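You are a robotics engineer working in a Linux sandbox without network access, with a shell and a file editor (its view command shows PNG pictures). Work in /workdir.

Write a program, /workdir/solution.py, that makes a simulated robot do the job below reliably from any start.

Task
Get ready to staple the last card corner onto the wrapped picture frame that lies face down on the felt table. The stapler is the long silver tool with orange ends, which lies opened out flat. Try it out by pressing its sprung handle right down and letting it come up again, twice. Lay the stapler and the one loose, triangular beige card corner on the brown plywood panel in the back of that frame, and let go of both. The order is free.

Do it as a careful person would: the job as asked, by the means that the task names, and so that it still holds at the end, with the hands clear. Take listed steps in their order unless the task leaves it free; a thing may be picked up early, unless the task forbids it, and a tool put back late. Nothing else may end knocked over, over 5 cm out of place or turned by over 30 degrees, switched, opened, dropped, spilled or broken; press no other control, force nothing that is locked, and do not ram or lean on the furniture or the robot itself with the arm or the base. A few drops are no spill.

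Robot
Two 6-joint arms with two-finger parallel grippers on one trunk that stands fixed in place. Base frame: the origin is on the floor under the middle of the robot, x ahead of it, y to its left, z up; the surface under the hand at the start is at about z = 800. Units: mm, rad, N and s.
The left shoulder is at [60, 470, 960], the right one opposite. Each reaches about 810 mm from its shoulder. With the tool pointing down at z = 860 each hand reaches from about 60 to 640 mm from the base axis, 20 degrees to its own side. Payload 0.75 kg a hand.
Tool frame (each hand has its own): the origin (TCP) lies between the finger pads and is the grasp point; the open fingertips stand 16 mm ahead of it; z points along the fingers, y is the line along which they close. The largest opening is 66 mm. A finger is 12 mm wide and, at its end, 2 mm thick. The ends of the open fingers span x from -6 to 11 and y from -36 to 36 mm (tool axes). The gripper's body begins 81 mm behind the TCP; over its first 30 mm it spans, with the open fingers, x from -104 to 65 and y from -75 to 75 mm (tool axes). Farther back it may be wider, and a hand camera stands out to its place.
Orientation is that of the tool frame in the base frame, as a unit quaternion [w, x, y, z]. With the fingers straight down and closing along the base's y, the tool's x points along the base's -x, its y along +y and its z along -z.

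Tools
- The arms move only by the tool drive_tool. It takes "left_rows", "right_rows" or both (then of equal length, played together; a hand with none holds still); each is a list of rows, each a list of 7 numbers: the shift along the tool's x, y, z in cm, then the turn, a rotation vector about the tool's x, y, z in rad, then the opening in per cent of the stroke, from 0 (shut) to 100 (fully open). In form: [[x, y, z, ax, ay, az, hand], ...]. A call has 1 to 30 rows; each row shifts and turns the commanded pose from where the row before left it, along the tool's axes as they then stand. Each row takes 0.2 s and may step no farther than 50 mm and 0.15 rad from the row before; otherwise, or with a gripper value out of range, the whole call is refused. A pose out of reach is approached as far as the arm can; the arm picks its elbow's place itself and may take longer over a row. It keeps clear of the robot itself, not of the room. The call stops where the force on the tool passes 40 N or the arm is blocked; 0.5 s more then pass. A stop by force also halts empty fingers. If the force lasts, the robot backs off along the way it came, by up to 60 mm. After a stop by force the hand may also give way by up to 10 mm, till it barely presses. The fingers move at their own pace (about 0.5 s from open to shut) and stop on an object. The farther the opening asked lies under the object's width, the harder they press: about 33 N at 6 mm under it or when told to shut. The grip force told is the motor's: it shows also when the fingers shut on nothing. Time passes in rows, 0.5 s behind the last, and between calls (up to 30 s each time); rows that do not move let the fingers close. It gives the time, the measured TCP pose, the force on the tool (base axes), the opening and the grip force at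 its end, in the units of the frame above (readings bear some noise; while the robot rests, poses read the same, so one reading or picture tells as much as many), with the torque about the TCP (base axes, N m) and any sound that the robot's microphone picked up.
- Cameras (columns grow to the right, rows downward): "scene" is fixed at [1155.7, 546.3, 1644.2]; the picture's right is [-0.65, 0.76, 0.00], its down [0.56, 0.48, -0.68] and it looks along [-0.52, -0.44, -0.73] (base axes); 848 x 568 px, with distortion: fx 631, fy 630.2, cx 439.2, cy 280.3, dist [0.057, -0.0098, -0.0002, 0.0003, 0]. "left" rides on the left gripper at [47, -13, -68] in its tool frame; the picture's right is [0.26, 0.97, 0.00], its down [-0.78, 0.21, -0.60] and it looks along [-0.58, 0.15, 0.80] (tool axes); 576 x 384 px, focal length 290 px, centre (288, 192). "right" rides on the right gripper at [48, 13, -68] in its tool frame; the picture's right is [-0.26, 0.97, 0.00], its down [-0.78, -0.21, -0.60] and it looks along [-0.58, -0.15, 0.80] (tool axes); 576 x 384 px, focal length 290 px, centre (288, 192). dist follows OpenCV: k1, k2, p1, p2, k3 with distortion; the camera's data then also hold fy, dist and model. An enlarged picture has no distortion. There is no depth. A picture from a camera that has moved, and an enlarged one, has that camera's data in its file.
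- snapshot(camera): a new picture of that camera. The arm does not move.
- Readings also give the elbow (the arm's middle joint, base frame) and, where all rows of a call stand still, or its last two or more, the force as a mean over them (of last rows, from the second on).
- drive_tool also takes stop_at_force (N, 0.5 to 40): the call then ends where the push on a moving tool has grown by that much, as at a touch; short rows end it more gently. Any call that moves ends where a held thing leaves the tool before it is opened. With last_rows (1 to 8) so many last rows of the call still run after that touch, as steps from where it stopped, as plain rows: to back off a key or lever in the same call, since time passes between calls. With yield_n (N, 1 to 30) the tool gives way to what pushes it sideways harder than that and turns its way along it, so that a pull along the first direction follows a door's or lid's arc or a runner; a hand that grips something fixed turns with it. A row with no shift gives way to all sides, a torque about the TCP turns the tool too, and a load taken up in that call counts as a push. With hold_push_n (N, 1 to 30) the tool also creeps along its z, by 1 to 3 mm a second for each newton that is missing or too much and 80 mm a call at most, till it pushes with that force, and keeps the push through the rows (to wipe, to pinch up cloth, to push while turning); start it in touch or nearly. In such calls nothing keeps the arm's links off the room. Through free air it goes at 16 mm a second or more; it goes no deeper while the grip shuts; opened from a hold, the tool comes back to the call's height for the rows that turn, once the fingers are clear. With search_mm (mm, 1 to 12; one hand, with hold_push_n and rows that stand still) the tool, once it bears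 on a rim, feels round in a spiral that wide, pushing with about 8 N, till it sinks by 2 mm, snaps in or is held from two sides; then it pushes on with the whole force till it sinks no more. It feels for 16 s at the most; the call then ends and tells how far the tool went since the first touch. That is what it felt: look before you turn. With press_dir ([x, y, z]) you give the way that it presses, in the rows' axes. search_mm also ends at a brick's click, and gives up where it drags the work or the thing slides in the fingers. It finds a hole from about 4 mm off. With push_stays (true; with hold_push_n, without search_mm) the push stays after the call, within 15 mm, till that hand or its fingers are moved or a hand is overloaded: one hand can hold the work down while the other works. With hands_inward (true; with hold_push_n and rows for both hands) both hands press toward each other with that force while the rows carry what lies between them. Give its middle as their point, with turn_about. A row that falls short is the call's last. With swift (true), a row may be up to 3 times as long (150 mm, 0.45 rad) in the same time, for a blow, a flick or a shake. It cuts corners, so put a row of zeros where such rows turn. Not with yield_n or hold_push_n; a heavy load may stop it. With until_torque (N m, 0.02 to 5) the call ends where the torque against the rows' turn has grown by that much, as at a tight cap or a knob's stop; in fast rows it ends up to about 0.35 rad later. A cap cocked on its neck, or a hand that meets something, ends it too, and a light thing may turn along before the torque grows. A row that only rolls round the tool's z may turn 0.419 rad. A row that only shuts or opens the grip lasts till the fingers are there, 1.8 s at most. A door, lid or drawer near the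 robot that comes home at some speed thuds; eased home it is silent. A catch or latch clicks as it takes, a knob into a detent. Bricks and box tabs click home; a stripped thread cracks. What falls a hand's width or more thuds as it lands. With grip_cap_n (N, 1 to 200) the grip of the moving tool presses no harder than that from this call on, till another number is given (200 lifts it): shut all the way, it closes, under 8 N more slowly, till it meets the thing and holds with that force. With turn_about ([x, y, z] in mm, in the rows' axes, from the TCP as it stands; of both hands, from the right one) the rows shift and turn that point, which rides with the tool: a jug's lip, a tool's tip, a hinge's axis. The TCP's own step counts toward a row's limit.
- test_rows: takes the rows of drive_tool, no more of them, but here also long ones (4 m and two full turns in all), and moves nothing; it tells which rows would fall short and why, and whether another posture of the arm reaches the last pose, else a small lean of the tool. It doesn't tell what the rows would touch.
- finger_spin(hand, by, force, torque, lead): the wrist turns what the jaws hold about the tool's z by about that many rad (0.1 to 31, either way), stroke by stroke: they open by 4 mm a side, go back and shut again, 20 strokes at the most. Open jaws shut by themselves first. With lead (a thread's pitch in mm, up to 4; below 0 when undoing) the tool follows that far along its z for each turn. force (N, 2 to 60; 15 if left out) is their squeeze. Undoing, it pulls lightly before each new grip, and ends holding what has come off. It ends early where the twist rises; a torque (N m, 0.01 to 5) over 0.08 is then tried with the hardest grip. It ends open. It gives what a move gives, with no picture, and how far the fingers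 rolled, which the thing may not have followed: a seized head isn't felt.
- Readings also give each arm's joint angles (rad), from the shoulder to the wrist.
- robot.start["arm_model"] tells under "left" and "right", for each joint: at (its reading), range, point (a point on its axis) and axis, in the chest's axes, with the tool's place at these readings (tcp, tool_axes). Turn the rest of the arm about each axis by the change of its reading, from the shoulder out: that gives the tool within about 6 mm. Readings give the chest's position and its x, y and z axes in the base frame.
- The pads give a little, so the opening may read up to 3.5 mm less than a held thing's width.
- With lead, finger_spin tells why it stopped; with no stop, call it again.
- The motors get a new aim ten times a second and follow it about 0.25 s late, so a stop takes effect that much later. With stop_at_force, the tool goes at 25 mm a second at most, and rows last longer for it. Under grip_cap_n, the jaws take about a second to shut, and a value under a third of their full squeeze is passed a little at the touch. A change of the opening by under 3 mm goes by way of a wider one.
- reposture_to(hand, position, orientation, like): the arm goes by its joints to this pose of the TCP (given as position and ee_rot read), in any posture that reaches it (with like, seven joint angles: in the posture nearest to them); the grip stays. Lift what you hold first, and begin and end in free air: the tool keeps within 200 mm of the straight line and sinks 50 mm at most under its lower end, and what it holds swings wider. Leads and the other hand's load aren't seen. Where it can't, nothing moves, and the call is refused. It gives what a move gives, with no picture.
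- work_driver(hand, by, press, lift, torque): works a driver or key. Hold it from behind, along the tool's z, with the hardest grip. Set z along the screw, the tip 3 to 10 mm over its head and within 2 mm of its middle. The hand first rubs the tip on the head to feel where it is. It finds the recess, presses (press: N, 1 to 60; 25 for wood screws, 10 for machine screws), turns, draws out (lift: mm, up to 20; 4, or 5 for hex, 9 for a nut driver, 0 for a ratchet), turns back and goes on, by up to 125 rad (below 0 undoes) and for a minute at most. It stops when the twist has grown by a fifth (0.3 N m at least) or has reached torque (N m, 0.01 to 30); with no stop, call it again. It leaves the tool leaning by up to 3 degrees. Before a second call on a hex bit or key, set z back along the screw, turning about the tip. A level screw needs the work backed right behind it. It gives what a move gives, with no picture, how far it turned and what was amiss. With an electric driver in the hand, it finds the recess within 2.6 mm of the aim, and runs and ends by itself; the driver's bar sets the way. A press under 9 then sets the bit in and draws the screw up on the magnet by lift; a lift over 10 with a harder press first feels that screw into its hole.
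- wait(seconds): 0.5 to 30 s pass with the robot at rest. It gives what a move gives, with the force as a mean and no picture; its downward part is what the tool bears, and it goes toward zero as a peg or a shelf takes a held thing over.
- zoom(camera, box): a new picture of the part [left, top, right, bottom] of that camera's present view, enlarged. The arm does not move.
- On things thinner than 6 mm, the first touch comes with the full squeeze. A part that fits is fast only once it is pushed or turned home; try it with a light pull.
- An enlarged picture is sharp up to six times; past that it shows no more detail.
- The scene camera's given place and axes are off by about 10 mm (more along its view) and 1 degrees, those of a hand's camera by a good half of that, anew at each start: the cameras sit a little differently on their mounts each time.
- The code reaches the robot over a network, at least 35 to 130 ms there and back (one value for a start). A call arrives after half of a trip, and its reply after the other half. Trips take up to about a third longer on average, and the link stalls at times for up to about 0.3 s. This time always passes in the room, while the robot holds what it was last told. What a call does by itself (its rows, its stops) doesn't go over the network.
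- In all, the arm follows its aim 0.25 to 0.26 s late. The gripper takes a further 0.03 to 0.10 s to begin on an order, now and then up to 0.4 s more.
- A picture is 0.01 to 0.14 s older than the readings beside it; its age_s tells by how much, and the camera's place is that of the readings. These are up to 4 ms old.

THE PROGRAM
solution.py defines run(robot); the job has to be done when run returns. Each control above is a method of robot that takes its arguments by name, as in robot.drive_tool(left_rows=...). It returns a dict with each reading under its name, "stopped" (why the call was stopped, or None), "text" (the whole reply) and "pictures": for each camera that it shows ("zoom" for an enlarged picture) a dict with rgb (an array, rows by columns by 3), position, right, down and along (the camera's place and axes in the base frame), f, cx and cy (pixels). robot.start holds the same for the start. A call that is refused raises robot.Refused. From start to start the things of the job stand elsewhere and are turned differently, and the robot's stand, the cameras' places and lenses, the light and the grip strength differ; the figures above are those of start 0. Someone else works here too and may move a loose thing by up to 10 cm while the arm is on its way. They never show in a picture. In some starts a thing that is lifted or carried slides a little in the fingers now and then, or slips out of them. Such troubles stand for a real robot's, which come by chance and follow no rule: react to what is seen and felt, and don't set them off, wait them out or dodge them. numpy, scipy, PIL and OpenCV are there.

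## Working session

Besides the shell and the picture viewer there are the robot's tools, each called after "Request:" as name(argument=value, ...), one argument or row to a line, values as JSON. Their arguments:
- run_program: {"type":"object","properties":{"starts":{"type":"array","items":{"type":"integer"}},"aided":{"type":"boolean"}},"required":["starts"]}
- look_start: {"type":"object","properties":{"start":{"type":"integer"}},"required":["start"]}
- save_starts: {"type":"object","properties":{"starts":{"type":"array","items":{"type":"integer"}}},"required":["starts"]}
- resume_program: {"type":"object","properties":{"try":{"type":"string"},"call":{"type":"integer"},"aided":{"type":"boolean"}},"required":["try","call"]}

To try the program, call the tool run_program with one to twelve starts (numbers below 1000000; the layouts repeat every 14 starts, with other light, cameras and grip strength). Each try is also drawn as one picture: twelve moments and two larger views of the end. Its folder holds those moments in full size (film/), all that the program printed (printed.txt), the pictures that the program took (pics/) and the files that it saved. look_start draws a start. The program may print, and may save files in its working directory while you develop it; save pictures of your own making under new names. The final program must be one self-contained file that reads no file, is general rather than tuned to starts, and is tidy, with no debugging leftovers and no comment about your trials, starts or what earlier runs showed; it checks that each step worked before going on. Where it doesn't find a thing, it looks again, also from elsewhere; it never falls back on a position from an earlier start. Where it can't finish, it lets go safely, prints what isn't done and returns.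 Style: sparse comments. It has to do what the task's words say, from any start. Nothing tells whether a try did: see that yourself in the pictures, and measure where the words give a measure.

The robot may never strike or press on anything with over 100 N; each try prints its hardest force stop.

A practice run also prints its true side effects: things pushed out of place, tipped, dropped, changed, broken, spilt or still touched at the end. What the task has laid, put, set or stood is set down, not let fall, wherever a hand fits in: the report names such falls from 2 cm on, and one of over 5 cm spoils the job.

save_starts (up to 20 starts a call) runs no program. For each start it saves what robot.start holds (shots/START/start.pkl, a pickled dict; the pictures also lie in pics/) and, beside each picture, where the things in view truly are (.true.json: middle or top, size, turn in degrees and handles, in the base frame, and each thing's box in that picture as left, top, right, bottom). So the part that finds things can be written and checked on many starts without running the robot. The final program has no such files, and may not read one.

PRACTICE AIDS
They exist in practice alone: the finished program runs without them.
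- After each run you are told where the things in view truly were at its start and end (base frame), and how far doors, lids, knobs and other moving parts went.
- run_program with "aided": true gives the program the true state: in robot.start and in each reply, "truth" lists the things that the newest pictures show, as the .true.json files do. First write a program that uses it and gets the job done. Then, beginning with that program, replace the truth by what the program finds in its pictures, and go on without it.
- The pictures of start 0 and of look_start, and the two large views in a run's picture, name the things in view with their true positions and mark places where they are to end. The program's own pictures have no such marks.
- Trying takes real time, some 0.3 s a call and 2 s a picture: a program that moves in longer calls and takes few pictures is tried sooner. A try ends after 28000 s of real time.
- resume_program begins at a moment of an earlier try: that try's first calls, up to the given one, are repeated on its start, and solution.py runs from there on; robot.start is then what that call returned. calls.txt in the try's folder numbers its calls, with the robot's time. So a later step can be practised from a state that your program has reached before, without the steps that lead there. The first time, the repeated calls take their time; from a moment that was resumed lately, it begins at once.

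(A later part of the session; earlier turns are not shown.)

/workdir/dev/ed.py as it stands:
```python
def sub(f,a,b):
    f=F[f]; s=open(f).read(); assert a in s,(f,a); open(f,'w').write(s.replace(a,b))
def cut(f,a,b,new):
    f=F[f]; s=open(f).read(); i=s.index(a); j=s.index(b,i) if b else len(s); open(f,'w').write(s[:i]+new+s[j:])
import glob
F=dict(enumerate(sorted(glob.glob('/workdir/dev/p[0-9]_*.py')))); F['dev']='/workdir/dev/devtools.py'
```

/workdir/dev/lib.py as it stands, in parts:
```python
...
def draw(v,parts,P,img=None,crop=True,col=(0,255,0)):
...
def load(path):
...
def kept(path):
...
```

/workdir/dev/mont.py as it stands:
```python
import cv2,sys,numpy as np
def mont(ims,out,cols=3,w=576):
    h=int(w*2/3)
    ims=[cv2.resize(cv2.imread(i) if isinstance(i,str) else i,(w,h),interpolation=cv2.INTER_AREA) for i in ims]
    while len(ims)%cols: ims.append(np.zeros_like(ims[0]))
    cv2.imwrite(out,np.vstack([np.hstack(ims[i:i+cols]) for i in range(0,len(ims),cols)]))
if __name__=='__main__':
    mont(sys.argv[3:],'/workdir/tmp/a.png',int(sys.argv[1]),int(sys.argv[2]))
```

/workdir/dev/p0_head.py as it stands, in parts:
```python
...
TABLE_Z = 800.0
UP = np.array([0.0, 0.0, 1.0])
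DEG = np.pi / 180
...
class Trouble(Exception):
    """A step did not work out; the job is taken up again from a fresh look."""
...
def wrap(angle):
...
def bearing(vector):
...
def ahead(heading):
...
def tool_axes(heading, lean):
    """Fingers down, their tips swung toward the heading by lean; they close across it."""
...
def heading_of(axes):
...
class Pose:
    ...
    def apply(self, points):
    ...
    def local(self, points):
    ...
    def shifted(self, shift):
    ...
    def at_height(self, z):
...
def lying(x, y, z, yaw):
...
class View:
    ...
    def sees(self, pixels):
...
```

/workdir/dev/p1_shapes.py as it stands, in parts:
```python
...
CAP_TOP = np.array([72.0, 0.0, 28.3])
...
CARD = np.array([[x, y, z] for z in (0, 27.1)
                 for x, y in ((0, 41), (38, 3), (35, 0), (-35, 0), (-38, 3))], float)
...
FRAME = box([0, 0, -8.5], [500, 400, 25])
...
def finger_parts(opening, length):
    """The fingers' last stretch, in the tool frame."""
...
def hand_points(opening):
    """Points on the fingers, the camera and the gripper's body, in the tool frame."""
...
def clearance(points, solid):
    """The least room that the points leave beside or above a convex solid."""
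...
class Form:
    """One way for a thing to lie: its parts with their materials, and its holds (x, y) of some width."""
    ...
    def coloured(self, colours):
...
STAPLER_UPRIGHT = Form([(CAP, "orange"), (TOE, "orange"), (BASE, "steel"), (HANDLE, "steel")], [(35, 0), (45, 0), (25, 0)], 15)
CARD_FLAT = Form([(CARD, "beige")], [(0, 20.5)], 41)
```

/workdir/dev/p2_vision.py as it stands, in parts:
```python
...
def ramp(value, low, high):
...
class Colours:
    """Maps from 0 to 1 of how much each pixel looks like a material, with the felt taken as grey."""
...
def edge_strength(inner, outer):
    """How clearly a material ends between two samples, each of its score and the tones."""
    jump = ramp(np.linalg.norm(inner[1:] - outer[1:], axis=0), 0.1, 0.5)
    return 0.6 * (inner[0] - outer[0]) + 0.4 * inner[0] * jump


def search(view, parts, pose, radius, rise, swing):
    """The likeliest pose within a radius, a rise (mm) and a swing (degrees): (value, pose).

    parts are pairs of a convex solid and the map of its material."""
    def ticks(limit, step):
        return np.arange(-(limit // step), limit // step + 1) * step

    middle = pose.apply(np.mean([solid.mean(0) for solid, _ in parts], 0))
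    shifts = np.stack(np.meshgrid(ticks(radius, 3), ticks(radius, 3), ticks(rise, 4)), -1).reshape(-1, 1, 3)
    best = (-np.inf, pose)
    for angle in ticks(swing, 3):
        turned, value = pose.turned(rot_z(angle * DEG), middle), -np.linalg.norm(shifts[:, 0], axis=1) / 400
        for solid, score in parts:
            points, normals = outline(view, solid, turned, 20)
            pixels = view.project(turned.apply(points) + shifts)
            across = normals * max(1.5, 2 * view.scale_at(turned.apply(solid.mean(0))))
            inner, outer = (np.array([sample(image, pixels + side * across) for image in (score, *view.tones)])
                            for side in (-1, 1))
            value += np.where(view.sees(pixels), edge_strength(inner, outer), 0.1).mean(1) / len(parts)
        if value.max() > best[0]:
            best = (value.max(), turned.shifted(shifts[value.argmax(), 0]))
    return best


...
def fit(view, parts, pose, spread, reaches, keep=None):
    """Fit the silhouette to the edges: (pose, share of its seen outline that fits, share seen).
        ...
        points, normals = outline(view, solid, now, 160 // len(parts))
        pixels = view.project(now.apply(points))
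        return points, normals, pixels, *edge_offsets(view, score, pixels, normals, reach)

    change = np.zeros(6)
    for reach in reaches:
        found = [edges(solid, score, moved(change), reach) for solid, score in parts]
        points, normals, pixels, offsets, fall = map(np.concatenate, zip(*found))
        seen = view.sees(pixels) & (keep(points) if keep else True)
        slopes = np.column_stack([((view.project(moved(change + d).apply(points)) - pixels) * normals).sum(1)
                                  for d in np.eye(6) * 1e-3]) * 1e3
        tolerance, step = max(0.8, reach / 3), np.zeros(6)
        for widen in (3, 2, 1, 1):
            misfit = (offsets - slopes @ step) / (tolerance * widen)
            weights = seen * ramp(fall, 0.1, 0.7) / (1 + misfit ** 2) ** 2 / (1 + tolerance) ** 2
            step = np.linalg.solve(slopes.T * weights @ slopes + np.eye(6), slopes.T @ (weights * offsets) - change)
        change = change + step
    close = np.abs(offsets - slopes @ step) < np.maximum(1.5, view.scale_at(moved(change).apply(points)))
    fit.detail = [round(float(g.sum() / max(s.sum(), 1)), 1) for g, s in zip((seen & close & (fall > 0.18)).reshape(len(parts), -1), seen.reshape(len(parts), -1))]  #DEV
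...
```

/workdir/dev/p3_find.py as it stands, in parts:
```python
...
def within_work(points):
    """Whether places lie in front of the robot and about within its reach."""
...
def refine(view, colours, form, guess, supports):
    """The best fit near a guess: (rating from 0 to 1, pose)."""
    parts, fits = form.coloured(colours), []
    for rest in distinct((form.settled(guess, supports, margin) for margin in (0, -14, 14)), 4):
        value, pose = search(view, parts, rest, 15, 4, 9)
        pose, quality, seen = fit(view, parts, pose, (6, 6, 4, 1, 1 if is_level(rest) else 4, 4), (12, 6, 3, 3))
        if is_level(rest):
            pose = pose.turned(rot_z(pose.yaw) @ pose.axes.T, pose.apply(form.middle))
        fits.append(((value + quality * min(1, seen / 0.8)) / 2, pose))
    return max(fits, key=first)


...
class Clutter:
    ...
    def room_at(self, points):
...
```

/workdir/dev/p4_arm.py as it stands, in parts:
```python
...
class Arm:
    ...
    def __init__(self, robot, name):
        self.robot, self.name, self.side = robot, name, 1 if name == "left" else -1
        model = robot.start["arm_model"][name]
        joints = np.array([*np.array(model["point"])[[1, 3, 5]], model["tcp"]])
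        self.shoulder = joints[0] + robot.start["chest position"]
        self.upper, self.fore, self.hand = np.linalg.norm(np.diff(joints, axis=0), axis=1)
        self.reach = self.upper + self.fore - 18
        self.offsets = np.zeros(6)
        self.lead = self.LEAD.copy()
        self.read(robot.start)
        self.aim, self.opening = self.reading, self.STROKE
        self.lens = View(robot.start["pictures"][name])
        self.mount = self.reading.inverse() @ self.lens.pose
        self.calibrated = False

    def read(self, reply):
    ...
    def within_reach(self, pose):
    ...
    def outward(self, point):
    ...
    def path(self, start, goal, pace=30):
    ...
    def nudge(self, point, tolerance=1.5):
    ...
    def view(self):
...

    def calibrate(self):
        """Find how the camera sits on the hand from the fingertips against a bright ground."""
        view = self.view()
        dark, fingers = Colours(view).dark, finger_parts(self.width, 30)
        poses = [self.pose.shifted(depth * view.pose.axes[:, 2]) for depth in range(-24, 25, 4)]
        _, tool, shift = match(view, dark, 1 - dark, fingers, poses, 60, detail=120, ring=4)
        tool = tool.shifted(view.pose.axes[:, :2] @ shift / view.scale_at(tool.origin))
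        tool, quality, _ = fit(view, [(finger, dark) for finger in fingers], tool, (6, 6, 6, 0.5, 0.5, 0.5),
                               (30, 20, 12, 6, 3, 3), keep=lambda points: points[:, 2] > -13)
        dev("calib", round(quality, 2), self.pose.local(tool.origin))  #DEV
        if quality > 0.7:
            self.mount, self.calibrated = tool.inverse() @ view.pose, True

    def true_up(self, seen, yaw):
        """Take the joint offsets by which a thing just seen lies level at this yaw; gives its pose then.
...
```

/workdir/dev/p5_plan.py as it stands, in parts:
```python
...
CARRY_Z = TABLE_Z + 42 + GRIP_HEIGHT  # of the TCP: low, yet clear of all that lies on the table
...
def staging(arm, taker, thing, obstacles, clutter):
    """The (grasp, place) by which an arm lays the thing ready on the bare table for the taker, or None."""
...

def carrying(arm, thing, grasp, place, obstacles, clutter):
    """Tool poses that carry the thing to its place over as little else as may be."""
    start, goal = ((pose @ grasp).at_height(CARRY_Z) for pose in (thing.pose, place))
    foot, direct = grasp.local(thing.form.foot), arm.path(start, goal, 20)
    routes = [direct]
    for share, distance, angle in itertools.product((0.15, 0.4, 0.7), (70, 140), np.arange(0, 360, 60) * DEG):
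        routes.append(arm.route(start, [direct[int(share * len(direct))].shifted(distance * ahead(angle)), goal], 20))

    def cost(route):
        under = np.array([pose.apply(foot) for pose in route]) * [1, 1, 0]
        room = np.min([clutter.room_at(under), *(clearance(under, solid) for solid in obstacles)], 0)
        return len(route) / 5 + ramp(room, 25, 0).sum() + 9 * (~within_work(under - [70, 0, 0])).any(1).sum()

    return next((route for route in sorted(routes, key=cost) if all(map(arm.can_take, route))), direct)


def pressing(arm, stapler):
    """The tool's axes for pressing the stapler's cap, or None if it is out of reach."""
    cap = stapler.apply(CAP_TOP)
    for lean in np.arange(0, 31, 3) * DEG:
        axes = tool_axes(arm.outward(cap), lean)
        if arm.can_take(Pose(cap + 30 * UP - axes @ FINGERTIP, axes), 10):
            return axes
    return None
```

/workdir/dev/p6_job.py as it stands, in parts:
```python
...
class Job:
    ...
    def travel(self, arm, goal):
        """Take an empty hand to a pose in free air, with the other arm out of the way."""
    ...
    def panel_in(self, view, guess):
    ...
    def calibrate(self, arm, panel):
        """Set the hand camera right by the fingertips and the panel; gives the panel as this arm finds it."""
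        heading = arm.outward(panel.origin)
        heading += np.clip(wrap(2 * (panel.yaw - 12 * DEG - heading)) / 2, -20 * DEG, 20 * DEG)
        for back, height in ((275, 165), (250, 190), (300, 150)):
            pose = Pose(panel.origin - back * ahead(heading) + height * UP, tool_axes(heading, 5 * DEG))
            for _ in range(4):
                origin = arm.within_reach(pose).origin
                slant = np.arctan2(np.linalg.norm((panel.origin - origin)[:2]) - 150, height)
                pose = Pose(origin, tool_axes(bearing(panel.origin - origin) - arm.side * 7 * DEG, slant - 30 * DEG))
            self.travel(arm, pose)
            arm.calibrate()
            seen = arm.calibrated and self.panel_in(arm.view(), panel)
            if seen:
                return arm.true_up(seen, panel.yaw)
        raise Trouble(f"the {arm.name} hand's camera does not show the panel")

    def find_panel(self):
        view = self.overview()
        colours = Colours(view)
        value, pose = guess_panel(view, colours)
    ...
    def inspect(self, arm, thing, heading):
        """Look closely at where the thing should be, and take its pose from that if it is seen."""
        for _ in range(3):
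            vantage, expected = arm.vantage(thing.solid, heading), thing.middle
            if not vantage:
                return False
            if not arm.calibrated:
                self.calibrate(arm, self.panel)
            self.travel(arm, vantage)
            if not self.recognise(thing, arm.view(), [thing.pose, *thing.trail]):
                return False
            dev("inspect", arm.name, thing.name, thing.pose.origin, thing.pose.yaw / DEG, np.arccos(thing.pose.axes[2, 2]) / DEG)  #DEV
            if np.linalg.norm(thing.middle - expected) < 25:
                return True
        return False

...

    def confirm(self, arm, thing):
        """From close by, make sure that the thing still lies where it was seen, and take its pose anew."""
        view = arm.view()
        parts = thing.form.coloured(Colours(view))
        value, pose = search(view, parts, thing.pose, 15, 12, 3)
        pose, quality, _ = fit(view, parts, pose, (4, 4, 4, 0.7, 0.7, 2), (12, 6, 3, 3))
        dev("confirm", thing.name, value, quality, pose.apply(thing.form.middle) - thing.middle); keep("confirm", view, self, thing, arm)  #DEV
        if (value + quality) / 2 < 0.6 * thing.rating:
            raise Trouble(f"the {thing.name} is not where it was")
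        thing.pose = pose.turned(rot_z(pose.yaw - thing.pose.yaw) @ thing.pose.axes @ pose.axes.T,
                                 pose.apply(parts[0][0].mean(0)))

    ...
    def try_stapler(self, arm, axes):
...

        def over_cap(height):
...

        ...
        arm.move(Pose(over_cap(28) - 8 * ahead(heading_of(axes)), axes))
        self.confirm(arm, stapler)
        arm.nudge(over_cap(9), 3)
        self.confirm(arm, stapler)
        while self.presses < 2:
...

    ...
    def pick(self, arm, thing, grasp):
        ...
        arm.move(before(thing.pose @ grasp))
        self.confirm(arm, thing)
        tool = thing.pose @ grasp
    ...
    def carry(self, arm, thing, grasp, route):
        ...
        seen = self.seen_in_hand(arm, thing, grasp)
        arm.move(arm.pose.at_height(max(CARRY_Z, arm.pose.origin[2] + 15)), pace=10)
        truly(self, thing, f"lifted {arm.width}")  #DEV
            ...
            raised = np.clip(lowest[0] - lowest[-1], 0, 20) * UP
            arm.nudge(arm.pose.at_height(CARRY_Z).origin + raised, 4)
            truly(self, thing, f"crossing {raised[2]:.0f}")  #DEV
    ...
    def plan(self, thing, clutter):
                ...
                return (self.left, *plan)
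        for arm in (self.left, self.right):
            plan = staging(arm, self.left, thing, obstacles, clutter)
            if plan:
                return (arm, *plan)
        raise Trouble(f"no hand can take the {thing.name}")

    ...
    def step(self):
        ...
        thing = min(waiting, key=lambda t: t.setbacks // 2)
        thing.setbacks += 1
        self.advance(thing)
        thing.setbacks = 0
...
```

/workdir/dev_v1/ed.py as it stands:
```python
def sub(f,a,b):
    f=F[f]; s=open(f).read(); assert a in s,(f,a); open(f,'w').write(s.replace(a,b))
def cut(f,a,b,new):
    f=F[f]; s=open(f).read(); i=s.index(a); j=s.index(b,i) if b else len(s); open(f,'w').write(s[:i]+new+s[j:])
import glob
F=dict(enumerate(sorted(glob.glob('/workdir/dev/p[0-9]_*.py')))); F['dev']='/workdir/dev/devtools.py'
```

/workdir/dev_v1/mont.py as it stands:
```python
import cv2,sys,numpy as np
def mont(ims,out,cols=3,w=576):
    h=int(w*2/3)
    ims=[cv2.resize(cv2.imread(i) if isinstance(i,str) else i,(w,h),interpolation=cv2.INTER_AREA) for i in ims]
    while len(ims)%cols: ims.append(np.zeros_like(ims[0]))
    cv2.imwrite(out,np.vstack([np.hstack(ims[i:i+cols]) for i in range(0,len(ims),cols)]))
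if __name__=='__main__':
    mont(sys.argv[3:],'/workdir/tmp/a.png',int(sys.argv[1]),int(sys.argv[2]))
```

```bash
cd /workdir && sed -i 's/np.arccos(thing.pose.axes\[2, 2\])/np.arccos(min(1, thing.pose.axes[2, 2]))/' dev/p6_job.py; grep -v '^follow' runs/012_start14/dev.txt | sed 's/array//g' | cut -c1-130 | sed -n '5,200p' | grep -v '^confirm\|^lower\|^down\|^gripped' | head -48; echo; grep -v '^recog' runs/012_start24/dev.txt | sed 's/array//g' | cut -c1-110 | grep -B3 -A1 -m4 'TROUBLE' | head -24
```

```text
recognise card corner [(0.87, 0, ([357., 152., 800.]), 173), (0.44, 0, ([219., 105., 796.]), 89)]
recognise stapler [(0.52, 0, ([453., -15., 804.]), -165), (0.34, 0, ([468., -12., 803.]), 4)]
recognise stapler [(0.46, 0, ([458., -15., 798.]), -165), (0.21, 0, ([596., 77., 819.]), 44)]
inspect left stapler [458.1 -14.5 797.8] -164.91 nan
TRUE stapler [457. -12. 800.] -163.0 tilt 0 base 0.0
stroke 10.01 [8.5 8.5] [ 6. -6.1 21.7] [ 3. -2.2 -8.5]
stroke 7.73 [9.2 9.3] [ 3.1 -2.2 20.1] [ 0.7 -1.9 -9.3]
recognise stapler [(0.49, 0, ([459., -14., 796.]), -163), (0.48, 0, ([459., -15., 796.]), -164), (0.19, 0, ([594., 84., 815.]), 50
inspect left stapler [458.9 -14.3 795.8] -163.43 0.0
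TRUE stapler [456. -11. 800.] -163.0 tilt 0 base 0.0
over edge 389.1
calib 0.55 [-6.6 -4.2 24.5]
calib 0.47 [-8.1 -3.7 30.4]
calib 0.53 [-5.7 -4.5 22.8]
TROUBLE the right hand's camera does not show the panel
TRUE stapler [456. -11. 800.] -163.0 tilt 0 base 0.0
TRUE card corner [358.3 148. 800. ] 174.0 tilt 0
recognise stapler [(0.49, 0, ([459., -15., 796.]), -164), (0.2, 0, ([597., 78., 805.]), 43)]
inspect left stapler [459. -15.3 795.7] -163.97 nan
TRUE stapler [456. -11. 800.] -163.0 tilt 0 base 0.0
over edge 389.26
calib 0.52 [-6.3 -4.3 25.4]
calib 0.46 [-7.5 -3.9 29.1]
calib 0.53 [-5.7 -4.4 22.7]
TROUBLE the right hand's camera does not show the panel
TRUE stapler [456. -11. 800.] -163.0 tilt 0 base 0.0
TRUE card corner [358.3 148. 800. ] 174.0 tilt 0
recognise card corner [(0.94, 0, ([361., 148., 799.]), 173), (0.65, 0, ([362., 148., 799.]), 173), (0.63, 0, ([347., 120., 796.]),
inspect left card corner [361.5 148. 798.9] 173.34 0.0
TRUE card corner [358.3 148. 800. ] 174.0 tilt 0
over edge 390.97
recognise card corner [(0.97, 0, ([362., 147., 799.]), 173), (0.56, 0, ([346., 119., 801.]), -52), (0.51, 0, ([372., 117., 797.]),
inspect left card corner [362.3 146.9 798.9] 173.07 0.0
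transfer left card corner [ 0. 20.5 21.5] 39.0 to [737.8 275.3 822.1] 146.22 24
in hand 1.0 1.42 40.6
TRUE lifted 39.1 card corner [360.4 153. 846. ] 172.0 tilt 2
in hand 0.97 1.79 39.1
TRUE crossing 1 card corner [521.8 288.9 843. ] 165.0 tilt 2
TRUE carried 39.1 card corner [730.7 274.5 840. ] 145.0 tilt 2
TRUE put card corner [738.8 275.4 822. ] 142.0 tilt 0
recognise card corner [(0.87, 0, ([744., 267., 822.]), 141), (0.58, 0, ([606., 369., 825.]), 60), (0.52, 0, ([707., 252., 831.]), 
inspect left card corner [743.8 267.2 821.7] 140.79 0.0
TRUE card corner [738.8 275.4 822. ] 142.0 tilt 0
over edge -12.21
recognise stapler [(0.48, 0, ([458., -14., 798.]), -164), (0.19, 0, ([592., 82., 818.]), 47)]
inspect left stapler [457.6 -13.5 797.5] -164.05 0.0
TRUE stapler [456. -11. 800.] -163.0 tilt 0 base 0.0
over edge 390.1

follow [ 1. 1. -1.] [ 0.8 -0.2 8.9] [-0.7 -1.1 2.4]
follow [1. 0. 1.] [ 0.5 1.5 -2.7] [-0.4 0.4 -0.1]
text ['stopped in row 3 (left hand): the force on the tool passed its limit at 40 N (the readings are from aft
TROUBLE the left arm was stopped: stopped in row 3 (left hand): the force on the tool passed its limit at 40 N
TRUE stapler [467. 47. 800.] -63.0 tilt 1 base 0.1
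--
follow [0. 1. 0.] [ 0.2 1.7 14.6] [ 2.6 -3.7 7.2]
follow [0. 1. 1.] [ 0.7 5.3 -6.3] [ 1.7 -2.2 3. ]
text ['stopped in row 2 (left hand): the force on the tool passed its limit at 40 N (the readings are from aft
TROUBLE the left arm was stopped: stopped in row 2 (left hand): the force on the tool passed its limit at 40 N
TRUE stapler [467. 45. 804.] -62.0 tilt 3 base 0.1
--
follow [ 0. 1. -1.] [ 0.3 3.5 -2.8] [ 1.4 -1.5 2.5]
stroke 10.73 [-0.9 -1. -0.7 -0.6] [-13.3 13.2 23.3] [-3.2 1.1 0.6]
follow [ 0. -1. 1.] [-1. -2.9 3.8] [ 2.9 -0.7 0.5]
TROUBLE the stapler's handle did not go right down
TRUE stapler [468. 42. 800.] -62.0 tilt 0 base 0.0
--
follow [ 0. 1. -1.] [-0.4 8.8 0.1] [ 2.2 -0.8 6.5]
stroke 14.6 [-1. -1.1 -0.8 -0.7] [ 17.4 -18.1 27.5] [-1.7 1.5 0.7]
follow [ 0. -1. 1.] [ -0.5 6.2 -24.1] [ 0.9 0.9 -2.7]
TROUBLE the stapler's handle did not go right down
TRUE stapler [469. 41. 800.] -61.0 tilt 0 base 0.0
```

View /workdir/runs/012_start14/film.png

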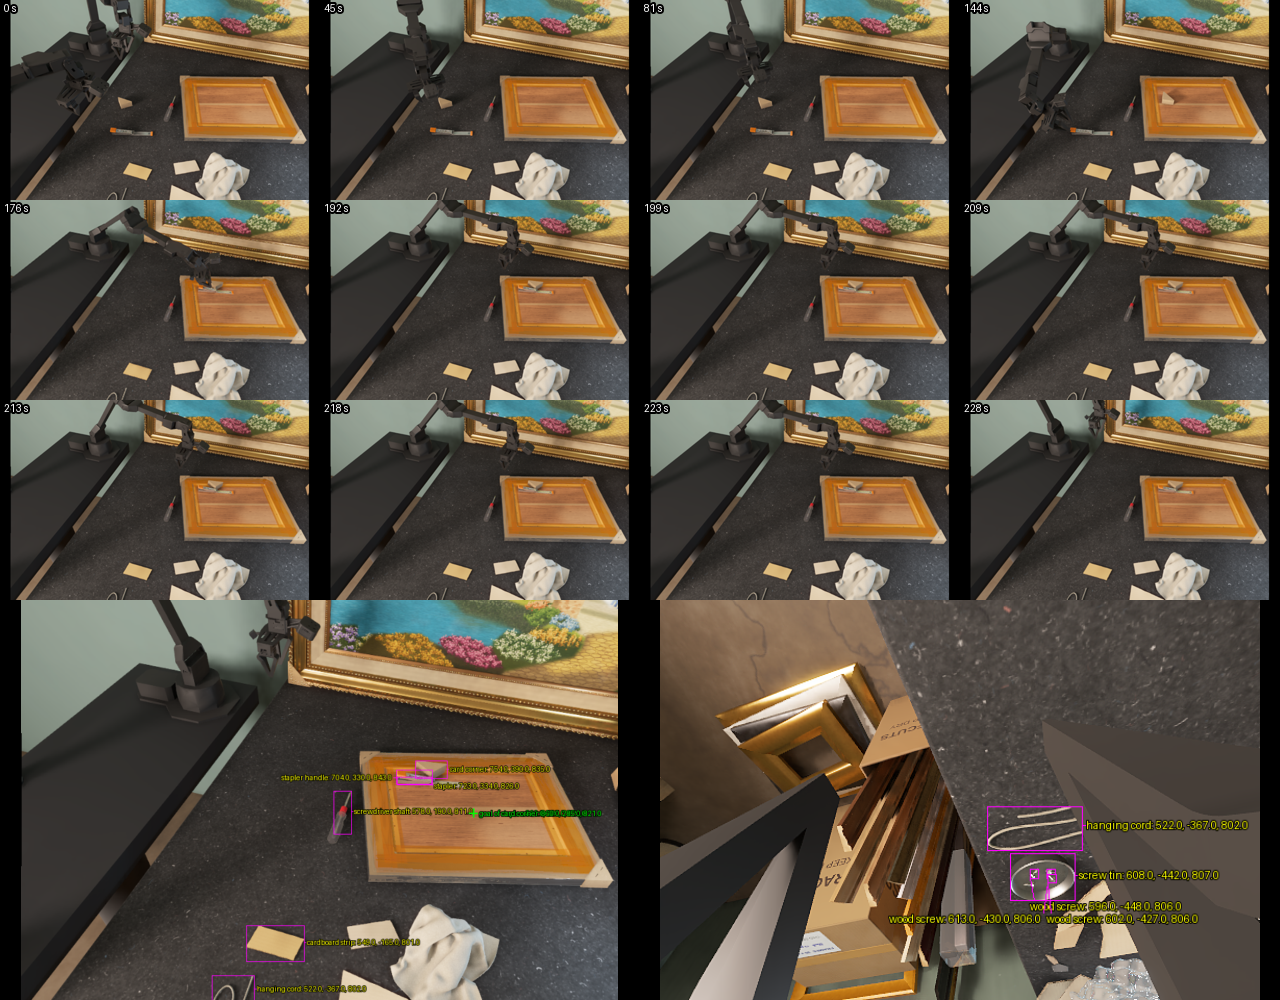

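```bash
cd /workdir && grep -v '^follow\|^recog\|^confirm\|^lower\|^down\|^gripped\|^in hand' runs/012_start14/dev.txt | sed 's/array//g' | cut -c1-120 | sed -n '42,200p' | grep -v 'TRUE stapler\|^calib' | head -28; echo; grep '^confirm\|^stroke\|^inspect' runs/012_start24/dev.txt | cut -c1-100 | head -14; cat > dev/v.py <<'EOF'
from lib import *
ims=[]
for f in sys.argv[2:]:
    if f.endswith('png'): ims.append(f); continue
    v,d=kept(f); form=STAPLER_UPRIGHT if d['thing']=='stapler' else CARD_FLAT
    ims.append(draw(v,form.parts,d['pose'],crop=False) if d['pose'] else d['rgb'][:,:,::-1])
mont(ims,'/workdir/tmp/a.png',min(3,len(ims)),int(sys.argv[1]))
EOF
cd dev; python3 v.py 400 $(ls ../runs/012_start24/v*confirm.pkl | head -3) $(ls ../runs/012_start14/pics/*right.png | sed -n 2,4p)
```

```text
inspect left stapler [462.6 -18.8 794.6] -164.25 nan
transfer left stapler [35. 0. 21.5] 39.0 to [775.5 341.7 822.1] -168.78 27
TRUE lifted 15.1 stapler [455. -7. 847.] -163.0 tilt 0 base 0.0
TRUE crossing 0 stapler [515. 31. 849.] -165.0 tilt 0 base 0.1
TRUE carried 15.1 stapler [760. 342. 840.] -168.0 tilt 1 base 0.3
TRUE put stapler [761. 343. 821.] -167.0 tilt 0 base -0.0
inspect left stapler [765.9 335. 820.7] -169.35 0.0
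over edge 0.33
inspect left stapler [766.5 334.6 819.8] -169.66 0.0
over edge -0.1
inspect left card corner [761. 384.4 819.5] -172.17 nan
inspect left card corner [759.8 385.4 821.7] -173.97 0.0
TRUE card corner [753.6 393. 822. ] -172.0 tilt 0
over edge 25.02
TROUBLE no hand can take the card corner
TRUE card corner [753.6 393. 822. ] -172.0 tilt 0
inspect left card corner [761.5 385.2 820.1] -173.36 0.0
TRUE card corner [753.6 393. 822. ] -172.0 tilt 0
over edge 23.99
TROUBLE no hand can take the card corner
TRUE card corner [753.6 393. 822. ] -172.0 tilt 0
inspect left card corner [761.9 385.5 820. ] -173.67 nan
TRUE card corner [753.6 393. 822. ] -172.0 tilt 0
over edge 24.31
TROUBLE no hand can take the card corner
TRUE card corner [753.6 393. 822. ] -172.0 tilt 0
inspect left card corner [762.4 385.6 820.1] -173.32 0.0
TRUE card corner [753.6 393. 822. ] -172.0 tilt 0

inspect left stapler [466.9 42.8 802.1] -64.88 0.0
confirm stapler 0.31 0.83 [ 2.2 1.9 -0.7]
confirm stapler 0.27 0.7 [ 7.4 -6.4 -8.6]
inspect left stapler [467.9 42.7 801.6] -64.01 0.0
confirm stapler 0.32 0.65 [4.8 5.2 2. ]
confirm stapler 0.29 0.63 [ 8.9 -10.1 -13.4]
inspect left card corner [334.6 65. 801.2] -111.09 0.0
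inspect left card corner [331. 54.5 787.9] -111.03 0.0
confirm card corner 0.56 0.53 [ 6.5 13.4 13. ]
inspect left card corner [737.5 245.3 822.1] -13.91 0.0
inspect left stapler [467.1 42.3 801.9] -63.04 0.0
confirm stapler 0.33 0.81 [1.1 1.7 0.6]
confirm stapler 0.29 0.71 [ 8.3 -6.6 -9.1]
stroke 10.73 [-0.9 -1. -0.7 -0.6] [-13.3 13.2 23.3] [-3.2 1.1 0.6]
```

View /workdir/tmp/a.png

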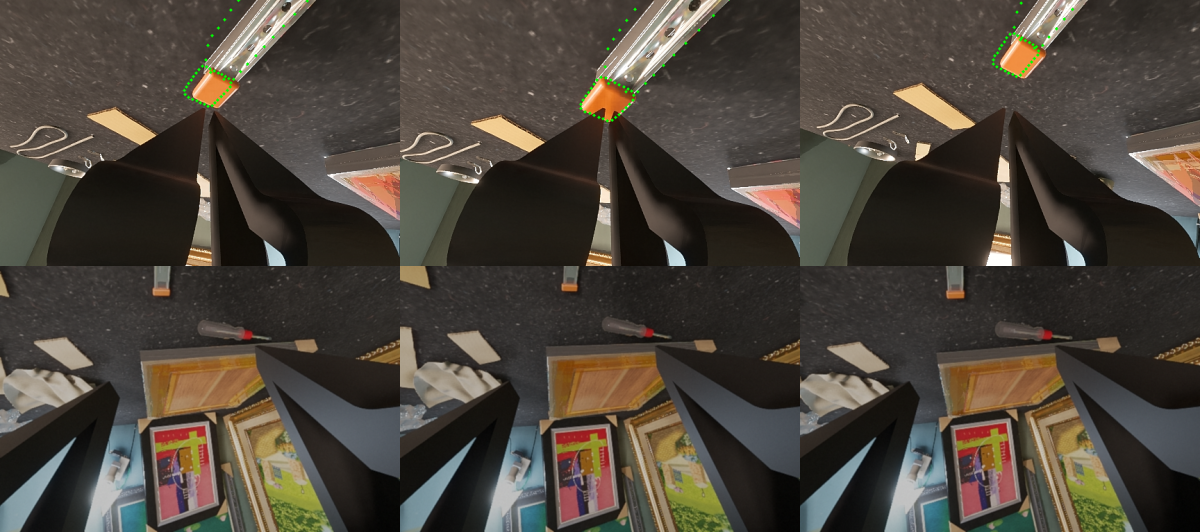

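```bash
cd /workdir/dev && grep -h 'transfer right' ../runs/011*/dev.txt | cut -c1-90; python3 - <<'EOF'
exec(open('/workdir/dev/ed.py').read())
sub(2,'''            value += np.where(view.sees(pixels), edge_strength(inner, outer), 0.1).mean(1) / len(parts)
''','''            seen = view.sees(pixels)
            value += (seen * edge_strength(inner, outer)).sum(1) / np.maximum(seen.sum(1), 12) / len(parts)
''')
EOF
cat > t11.py <<'EOF'
from lib import *
ims=[]
fs=[f for f in sorted(glob.glob('/workdir/runs/012_start24/v*.pkl')) if pickle.load(open(f,'rb'))['thing']!='stapler']
for f in [x for x in fs if 'look' in x and pickle.load(open(x,'rb'))['focal'][0]<300][1:2]+[x for x in fs if 'confirm' in x][:1]+['/workdir/runs/011_start15/v027_inspect.pkl']:
    v,d=kept(f); T=lying(*d['true'][:4]); c=Colours(v)
    r,Q=refine(v,c,CARD_FLAT,T,[]); print(f[-16:],r,Q.origin-T.origin)
    ims+=[draw(v,[CARD],Q),draw(v,[CARD],Q,c.beige),draw(v,[CARD],T,crop=False)]
mont(ims,'/workdir/tmp/a.png',3,400)
EOF
python3 t11.py
```

```text
transfer right stapler [35. 0. 21.5] 10.0 to [437. -19.3 800. ] -172.0
24/v010_look.pkl 0.8764123961757548 [ -3.2  -9.5 -12.1]
v011_confirm.pkl 0.5250668430328369 [-0.1 -4.3 -1.7]
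v027_inspect.pkl 0.9000744819641113 [-5.6 -7.4 -9.2]
```

View /workdir/tmp/a.png

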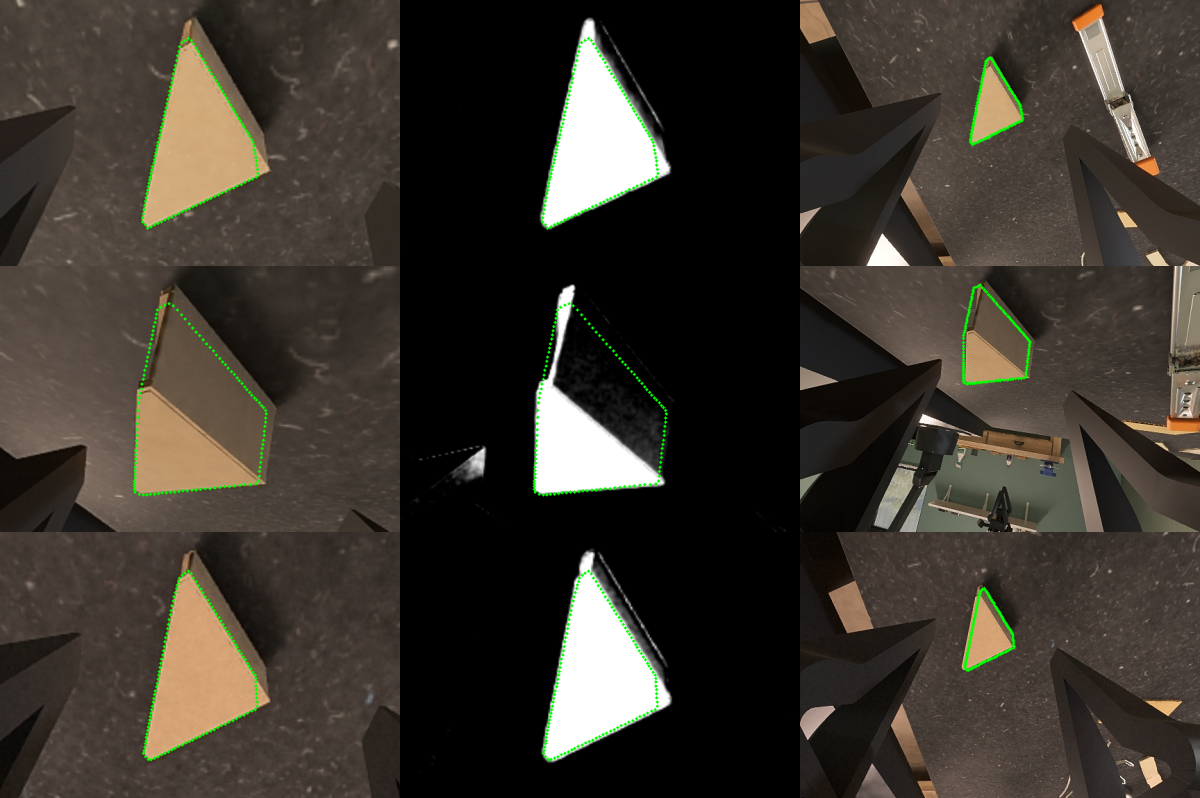

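```bash
cd /workdir/dev && python3 - <<'EOF'
exec(open('/workdir/dev/ed.py').read())
sub(1,'Form([(CARD, "beige")]','Form([(CARD, "beige"), (CARD[5:], "beige")]')
sub(2,'0.4 * inner[0] * jump','(0.12 + 0.28 * inner[0]) * jump')
sub(3,'(6, 6, 4, 1, 1 if','(6, 6, 2, 1, 1 if')
# confirm: wide only after a change of posture
sub(6,'def confirm(self, arm, thing):','def confirm(self, arm, thing, doubt):')
sub(6,'''search(view, parts, thing.pose, 15, 12, 3)
        pose, quality, _ = fit(view, parts, pose, (4, 4, 4, 0.7, 0.7, 2), (12, 6, 3, 3))''','''search(view, parts, thing.pose, 6 + doubt, doubt, 3)
        pose, quality, _ = fit(view, parts, pose, (4, 4, 0.5 + doubt / 4, 0.7, 0.7, 2), (12, 6, 3, 3))''')
sub(6,'''        """From close by, make sure that the thing still lies where it was seen, and take its pose anew."""''','''        """From close by, make sure that the thing still lies there, and mend its pose by about doubt mm."""''')
sub(6,'''        self.confirm(arm, stapler)
        arm.nudge(over_cap(9), 3)
        self.confirm(arm, stapler)''','''        self.confirm(arm, stapler, 3)
        arm.nudge(over_cap(9), 3)
        self.confirm(arm, stapler, 0)''')
sub(6,'''            self.confirm(arm, stapler)
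''','''            self.confirm(arm, stapler, 0)
''')
sub(6,'self.confirm(arm, thing)','self.confirm(arm, thing, 9)')
cut(5,'def carrying','def pressing','''def carrying(arm, thing, grasp, place, obstacles, clutter):
    """Tool poses that carry the thing to its place, round what stands high and over as little as may be."""
    start, goal = ((pose @ grasp).at_height(CARRY_Z) for pose in (thing.pose, place))
    foot, direct = grasp.local(thing.form.foot), arm.path(start, goal, 20)
    bulk = np.vstack([foot, hand_points(thing.form.width)])
    detours = [[direct[int(share * len(direct))].shifted(110 * ahead(angle * DEG))]
               for share in (0.15, 0.5) for angle in range(0, 360, 60)]
    entries = [[goal.shifted(-distance * ahead(heading_of(goal.axes) + angle * DEG))]
               for distance in (120, 240) for angle in (-40, 0, 40)]
    routes = [arm.route(start, [*detour, *entry, goal], 20) for detour in [[], *detours] for entry in [[], *entries]]

    def hits(route):
        return any(clearance(np.vstack([pose.apply(bulk) for pose in route[:-3] + route[:1]]), solid) < 10
                   for solid in obstacles if solid[:, 2].max() > TABLE_Z + 36)

    def cost(route):
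        under = np.array([pose.apply(foot) for pose in route]) * [1, 1, 0]
        room = np.min([clutter.room_at(under), *(clearance(under, solid) for solid in obstacles)], 0)
        off_table = ~within_work(under - [70, 0, 0]).all(1)
        return len(route) / 4 + ramp(room, 25, 0).sum() + 9 * off_table.sum() + 100 * hits(route)

    route = next((route for route in sorted(routes, key=cost) if all(map(arm.can_take, route))), direct)
    return [pose.shifted(28 * UP) for pose in route] if hits(route) else route


''')
sub(6,'arm.pose.at_height(max(CARRY_Z, arm.pose.origin[2] + 15))','arm.pose.at_height(max(route[0].origin[2], arm.pose.origin[2] + 15))')
sub(6,'arm.nudge(arm.pose.at_height(CARRY_Z).origin + raised, 4)','arm.nudge(arm.pose.at_height(route[0].origin[2]).origin + raised, 4)')
sub(6,'''        for arm in (self.left, self.right):
            plan = staging(''','''        for arm in (self.left, self.right) if thing.setbacks > 2 else (self.left,):
            plan = staging(''')
sub(6,'''        raise Trouble(f"no hand can take the {thing.name}")''','''        thing.setbacks += 1
        raise Trouble(f"the {thing.name} cannot be taken as things lie")''')
sub(4,'''    def calibrate(self):
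        """Find how the camera sits on the hand from the fingertips against a bright ground."""
        view = self.view()
        dark, fingers = Colours(view).dark, finger_parts(self.width, 30)
''','''    def calibrate(self):
        """Find how the camera sits on the hand from the open fingertips, which are dark in every picture."""
        view = self.view()
        dark = self.always_dark = np.minimum(self.always_dark, Colours(view).dark)
        fingers = finger_parts(self.width, 30)
''')
sub(4,'        self.calibrated = False\n','        self.calibrated, self.always_dark = False, 1.0\n')
cut(6,'        heading = arm.outward(panel.origin)\n','        raise Trouble(f"the {arm.name} hand','''        heading = arm.outward(panel.origin)
        heading += np.clip(wrap(2 * (panel.yaw - 12 * DEG - heading)) / 2, -20 * DEG, 20 * DEG)
        remoteness = max(np.linalg.norm((panel.origin - arm.shoulder)[:2]) - 880, 0)
        for back, height, aside in ((275, 165, 7), (250, 190, 25), (300, 150, -12), (260, 200, 7)):
            height += remoteness / 2
            pose = Pose(panel.origin - back * ahead(heading) + height * UP, tool_axes(heading, 5 * DEG))
            for _ in range(4):
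                origin = arm.within_reach(pose).origin
                slant = np.arctan2(np.linalg.norm((panel.origin - origin)[:2]) - 150, height)
                facing = bearing(panel.origin - origin) - arm.side * aside * DEG
                pose = Pose(origin, tool_axes(facing, slant - 30 * DEG))
            self.travel(arm, pose)
            if not arm.calibrated:
                arm.calibrate()
            seen = arm.calibrated and self.panel_in(arm.view(), panel)
            if seen:
                return arm.true_up(seen, panel.yaw)
''')
sub(6,'''            if not arm.calibrated:
                self.calibrate(arm, self.panel)''','''            if not arm.offsets.any():
                self.calibrate(arm, self.panel)''')
EOF
cat > t13.py <<'EOF'
from lib import *
from multiprocessing import Pool
cv2.setNumThreads(1)
def one(f):
    v,d=kept(f)
    if not d['true'] or not d['pose'] or d['focal'][0]>300: return None
    form=STAPLER_UPRIGHT if d['thing']=='stapler' else CARD_FLAT
    c=Colours(v); parts=form.coloured(c); P=d['pose']; T=lying(*d['true'][:4])
    moved=np.abs(T.apply(form.solid)-P.apply(form.solid)).max()
    if 'confirm' in f:
        doubt=9 if d['width']>20 else 0
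        val,S=search(v,parts,P,6+doubt,doubt,3); Q,q,s=fit(v,parts,S,(4,4,.5+doubt/4,.7,.7,2),(12,6,3,3)); r=(val+q)/2; kind='confirm%d'%doubt
    else: r,Q=refine(v,c,form,P,[d['panel'].at_height(821).apply(FRAME)]); kind='look'
    ref=CAP_TOP if d['thing']=='stapler' else form.middle
    return f[14:-4],d['thing'],kind,moved,r,Q.apply(ref)-T.apply(ref),draw(v,parts,Q)
fs=[f for t in ('confirm','look','inspect') for f in sorted(glob.glob(f'/workdir/runs/{sys.argv[1]}/v*_{t}.pkl')) if '011_start14' not in f]
R=[r for r in Pool(2).map(one,fs) if r]; show=[]
for key in sorted({r[1:3] for r in R}):
    A=[r for r in R if r[1:3]==key and r[3]<22]; B=[r for r in R if r[1:3]==key and r[3]>=50]; E=np.array([r[5] for r in A])
    lo,far=min(A,key=lambda r:r[4]),max(A,key=lambda r:abs(r[5][2]))
    print(*key,len(A),'r',np.percentile([r[4] for r in A],[0,10,50]).round(2).tolist(),'false',round(max([r[4] for r in B]+[0]),2),'rms',np.sqrt((E**2).mean(0)),lo[0],far[0],far[5]); show+=[lo[6],far[6]]
mont(show,'/workdir/tmp/a.png',5,280)
EOF
python3 t13.py '01[12]*'
```

```text
card corner confirm9 17 r [0.35, 0.44, 0.79] false 0 rms [ 3.1 11.2  4.6] 011_start15/v037_confirm 011_start15/v040_confirm [ 7.8  1.4 11.4]
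card corner look 42 r [0.65, 0.68, 0.85] false 0.17 rms [2.9 4.2 2.8] 012_start14/v024_look 011_start15/v036_inspect [-2.   5.1  5.5]
stapler confirm0 55 r [0.33, 0.41, 0.5] false 0.02 rms [3.8 1.9 1.5] 012_start14/v007_confirm 012_start23/v008_confirm [ 6.1  1.6 -3.6]
stapler confirm9 22 r [0.36, 0.53, 0.57] false 0 rms [5.3 5.3 3.5] 012_start23/v013_confirm 012_start14/v018_confirm [16.4  3.6 -9.8]
stapler look 59 r [0.45, 0.5, 0.63] false 0.21 rms [2.8 2.8 2. ] 012_start14/v022_look 011_start18/v006_inspect [ 6.  -3.1 -6.3]
```

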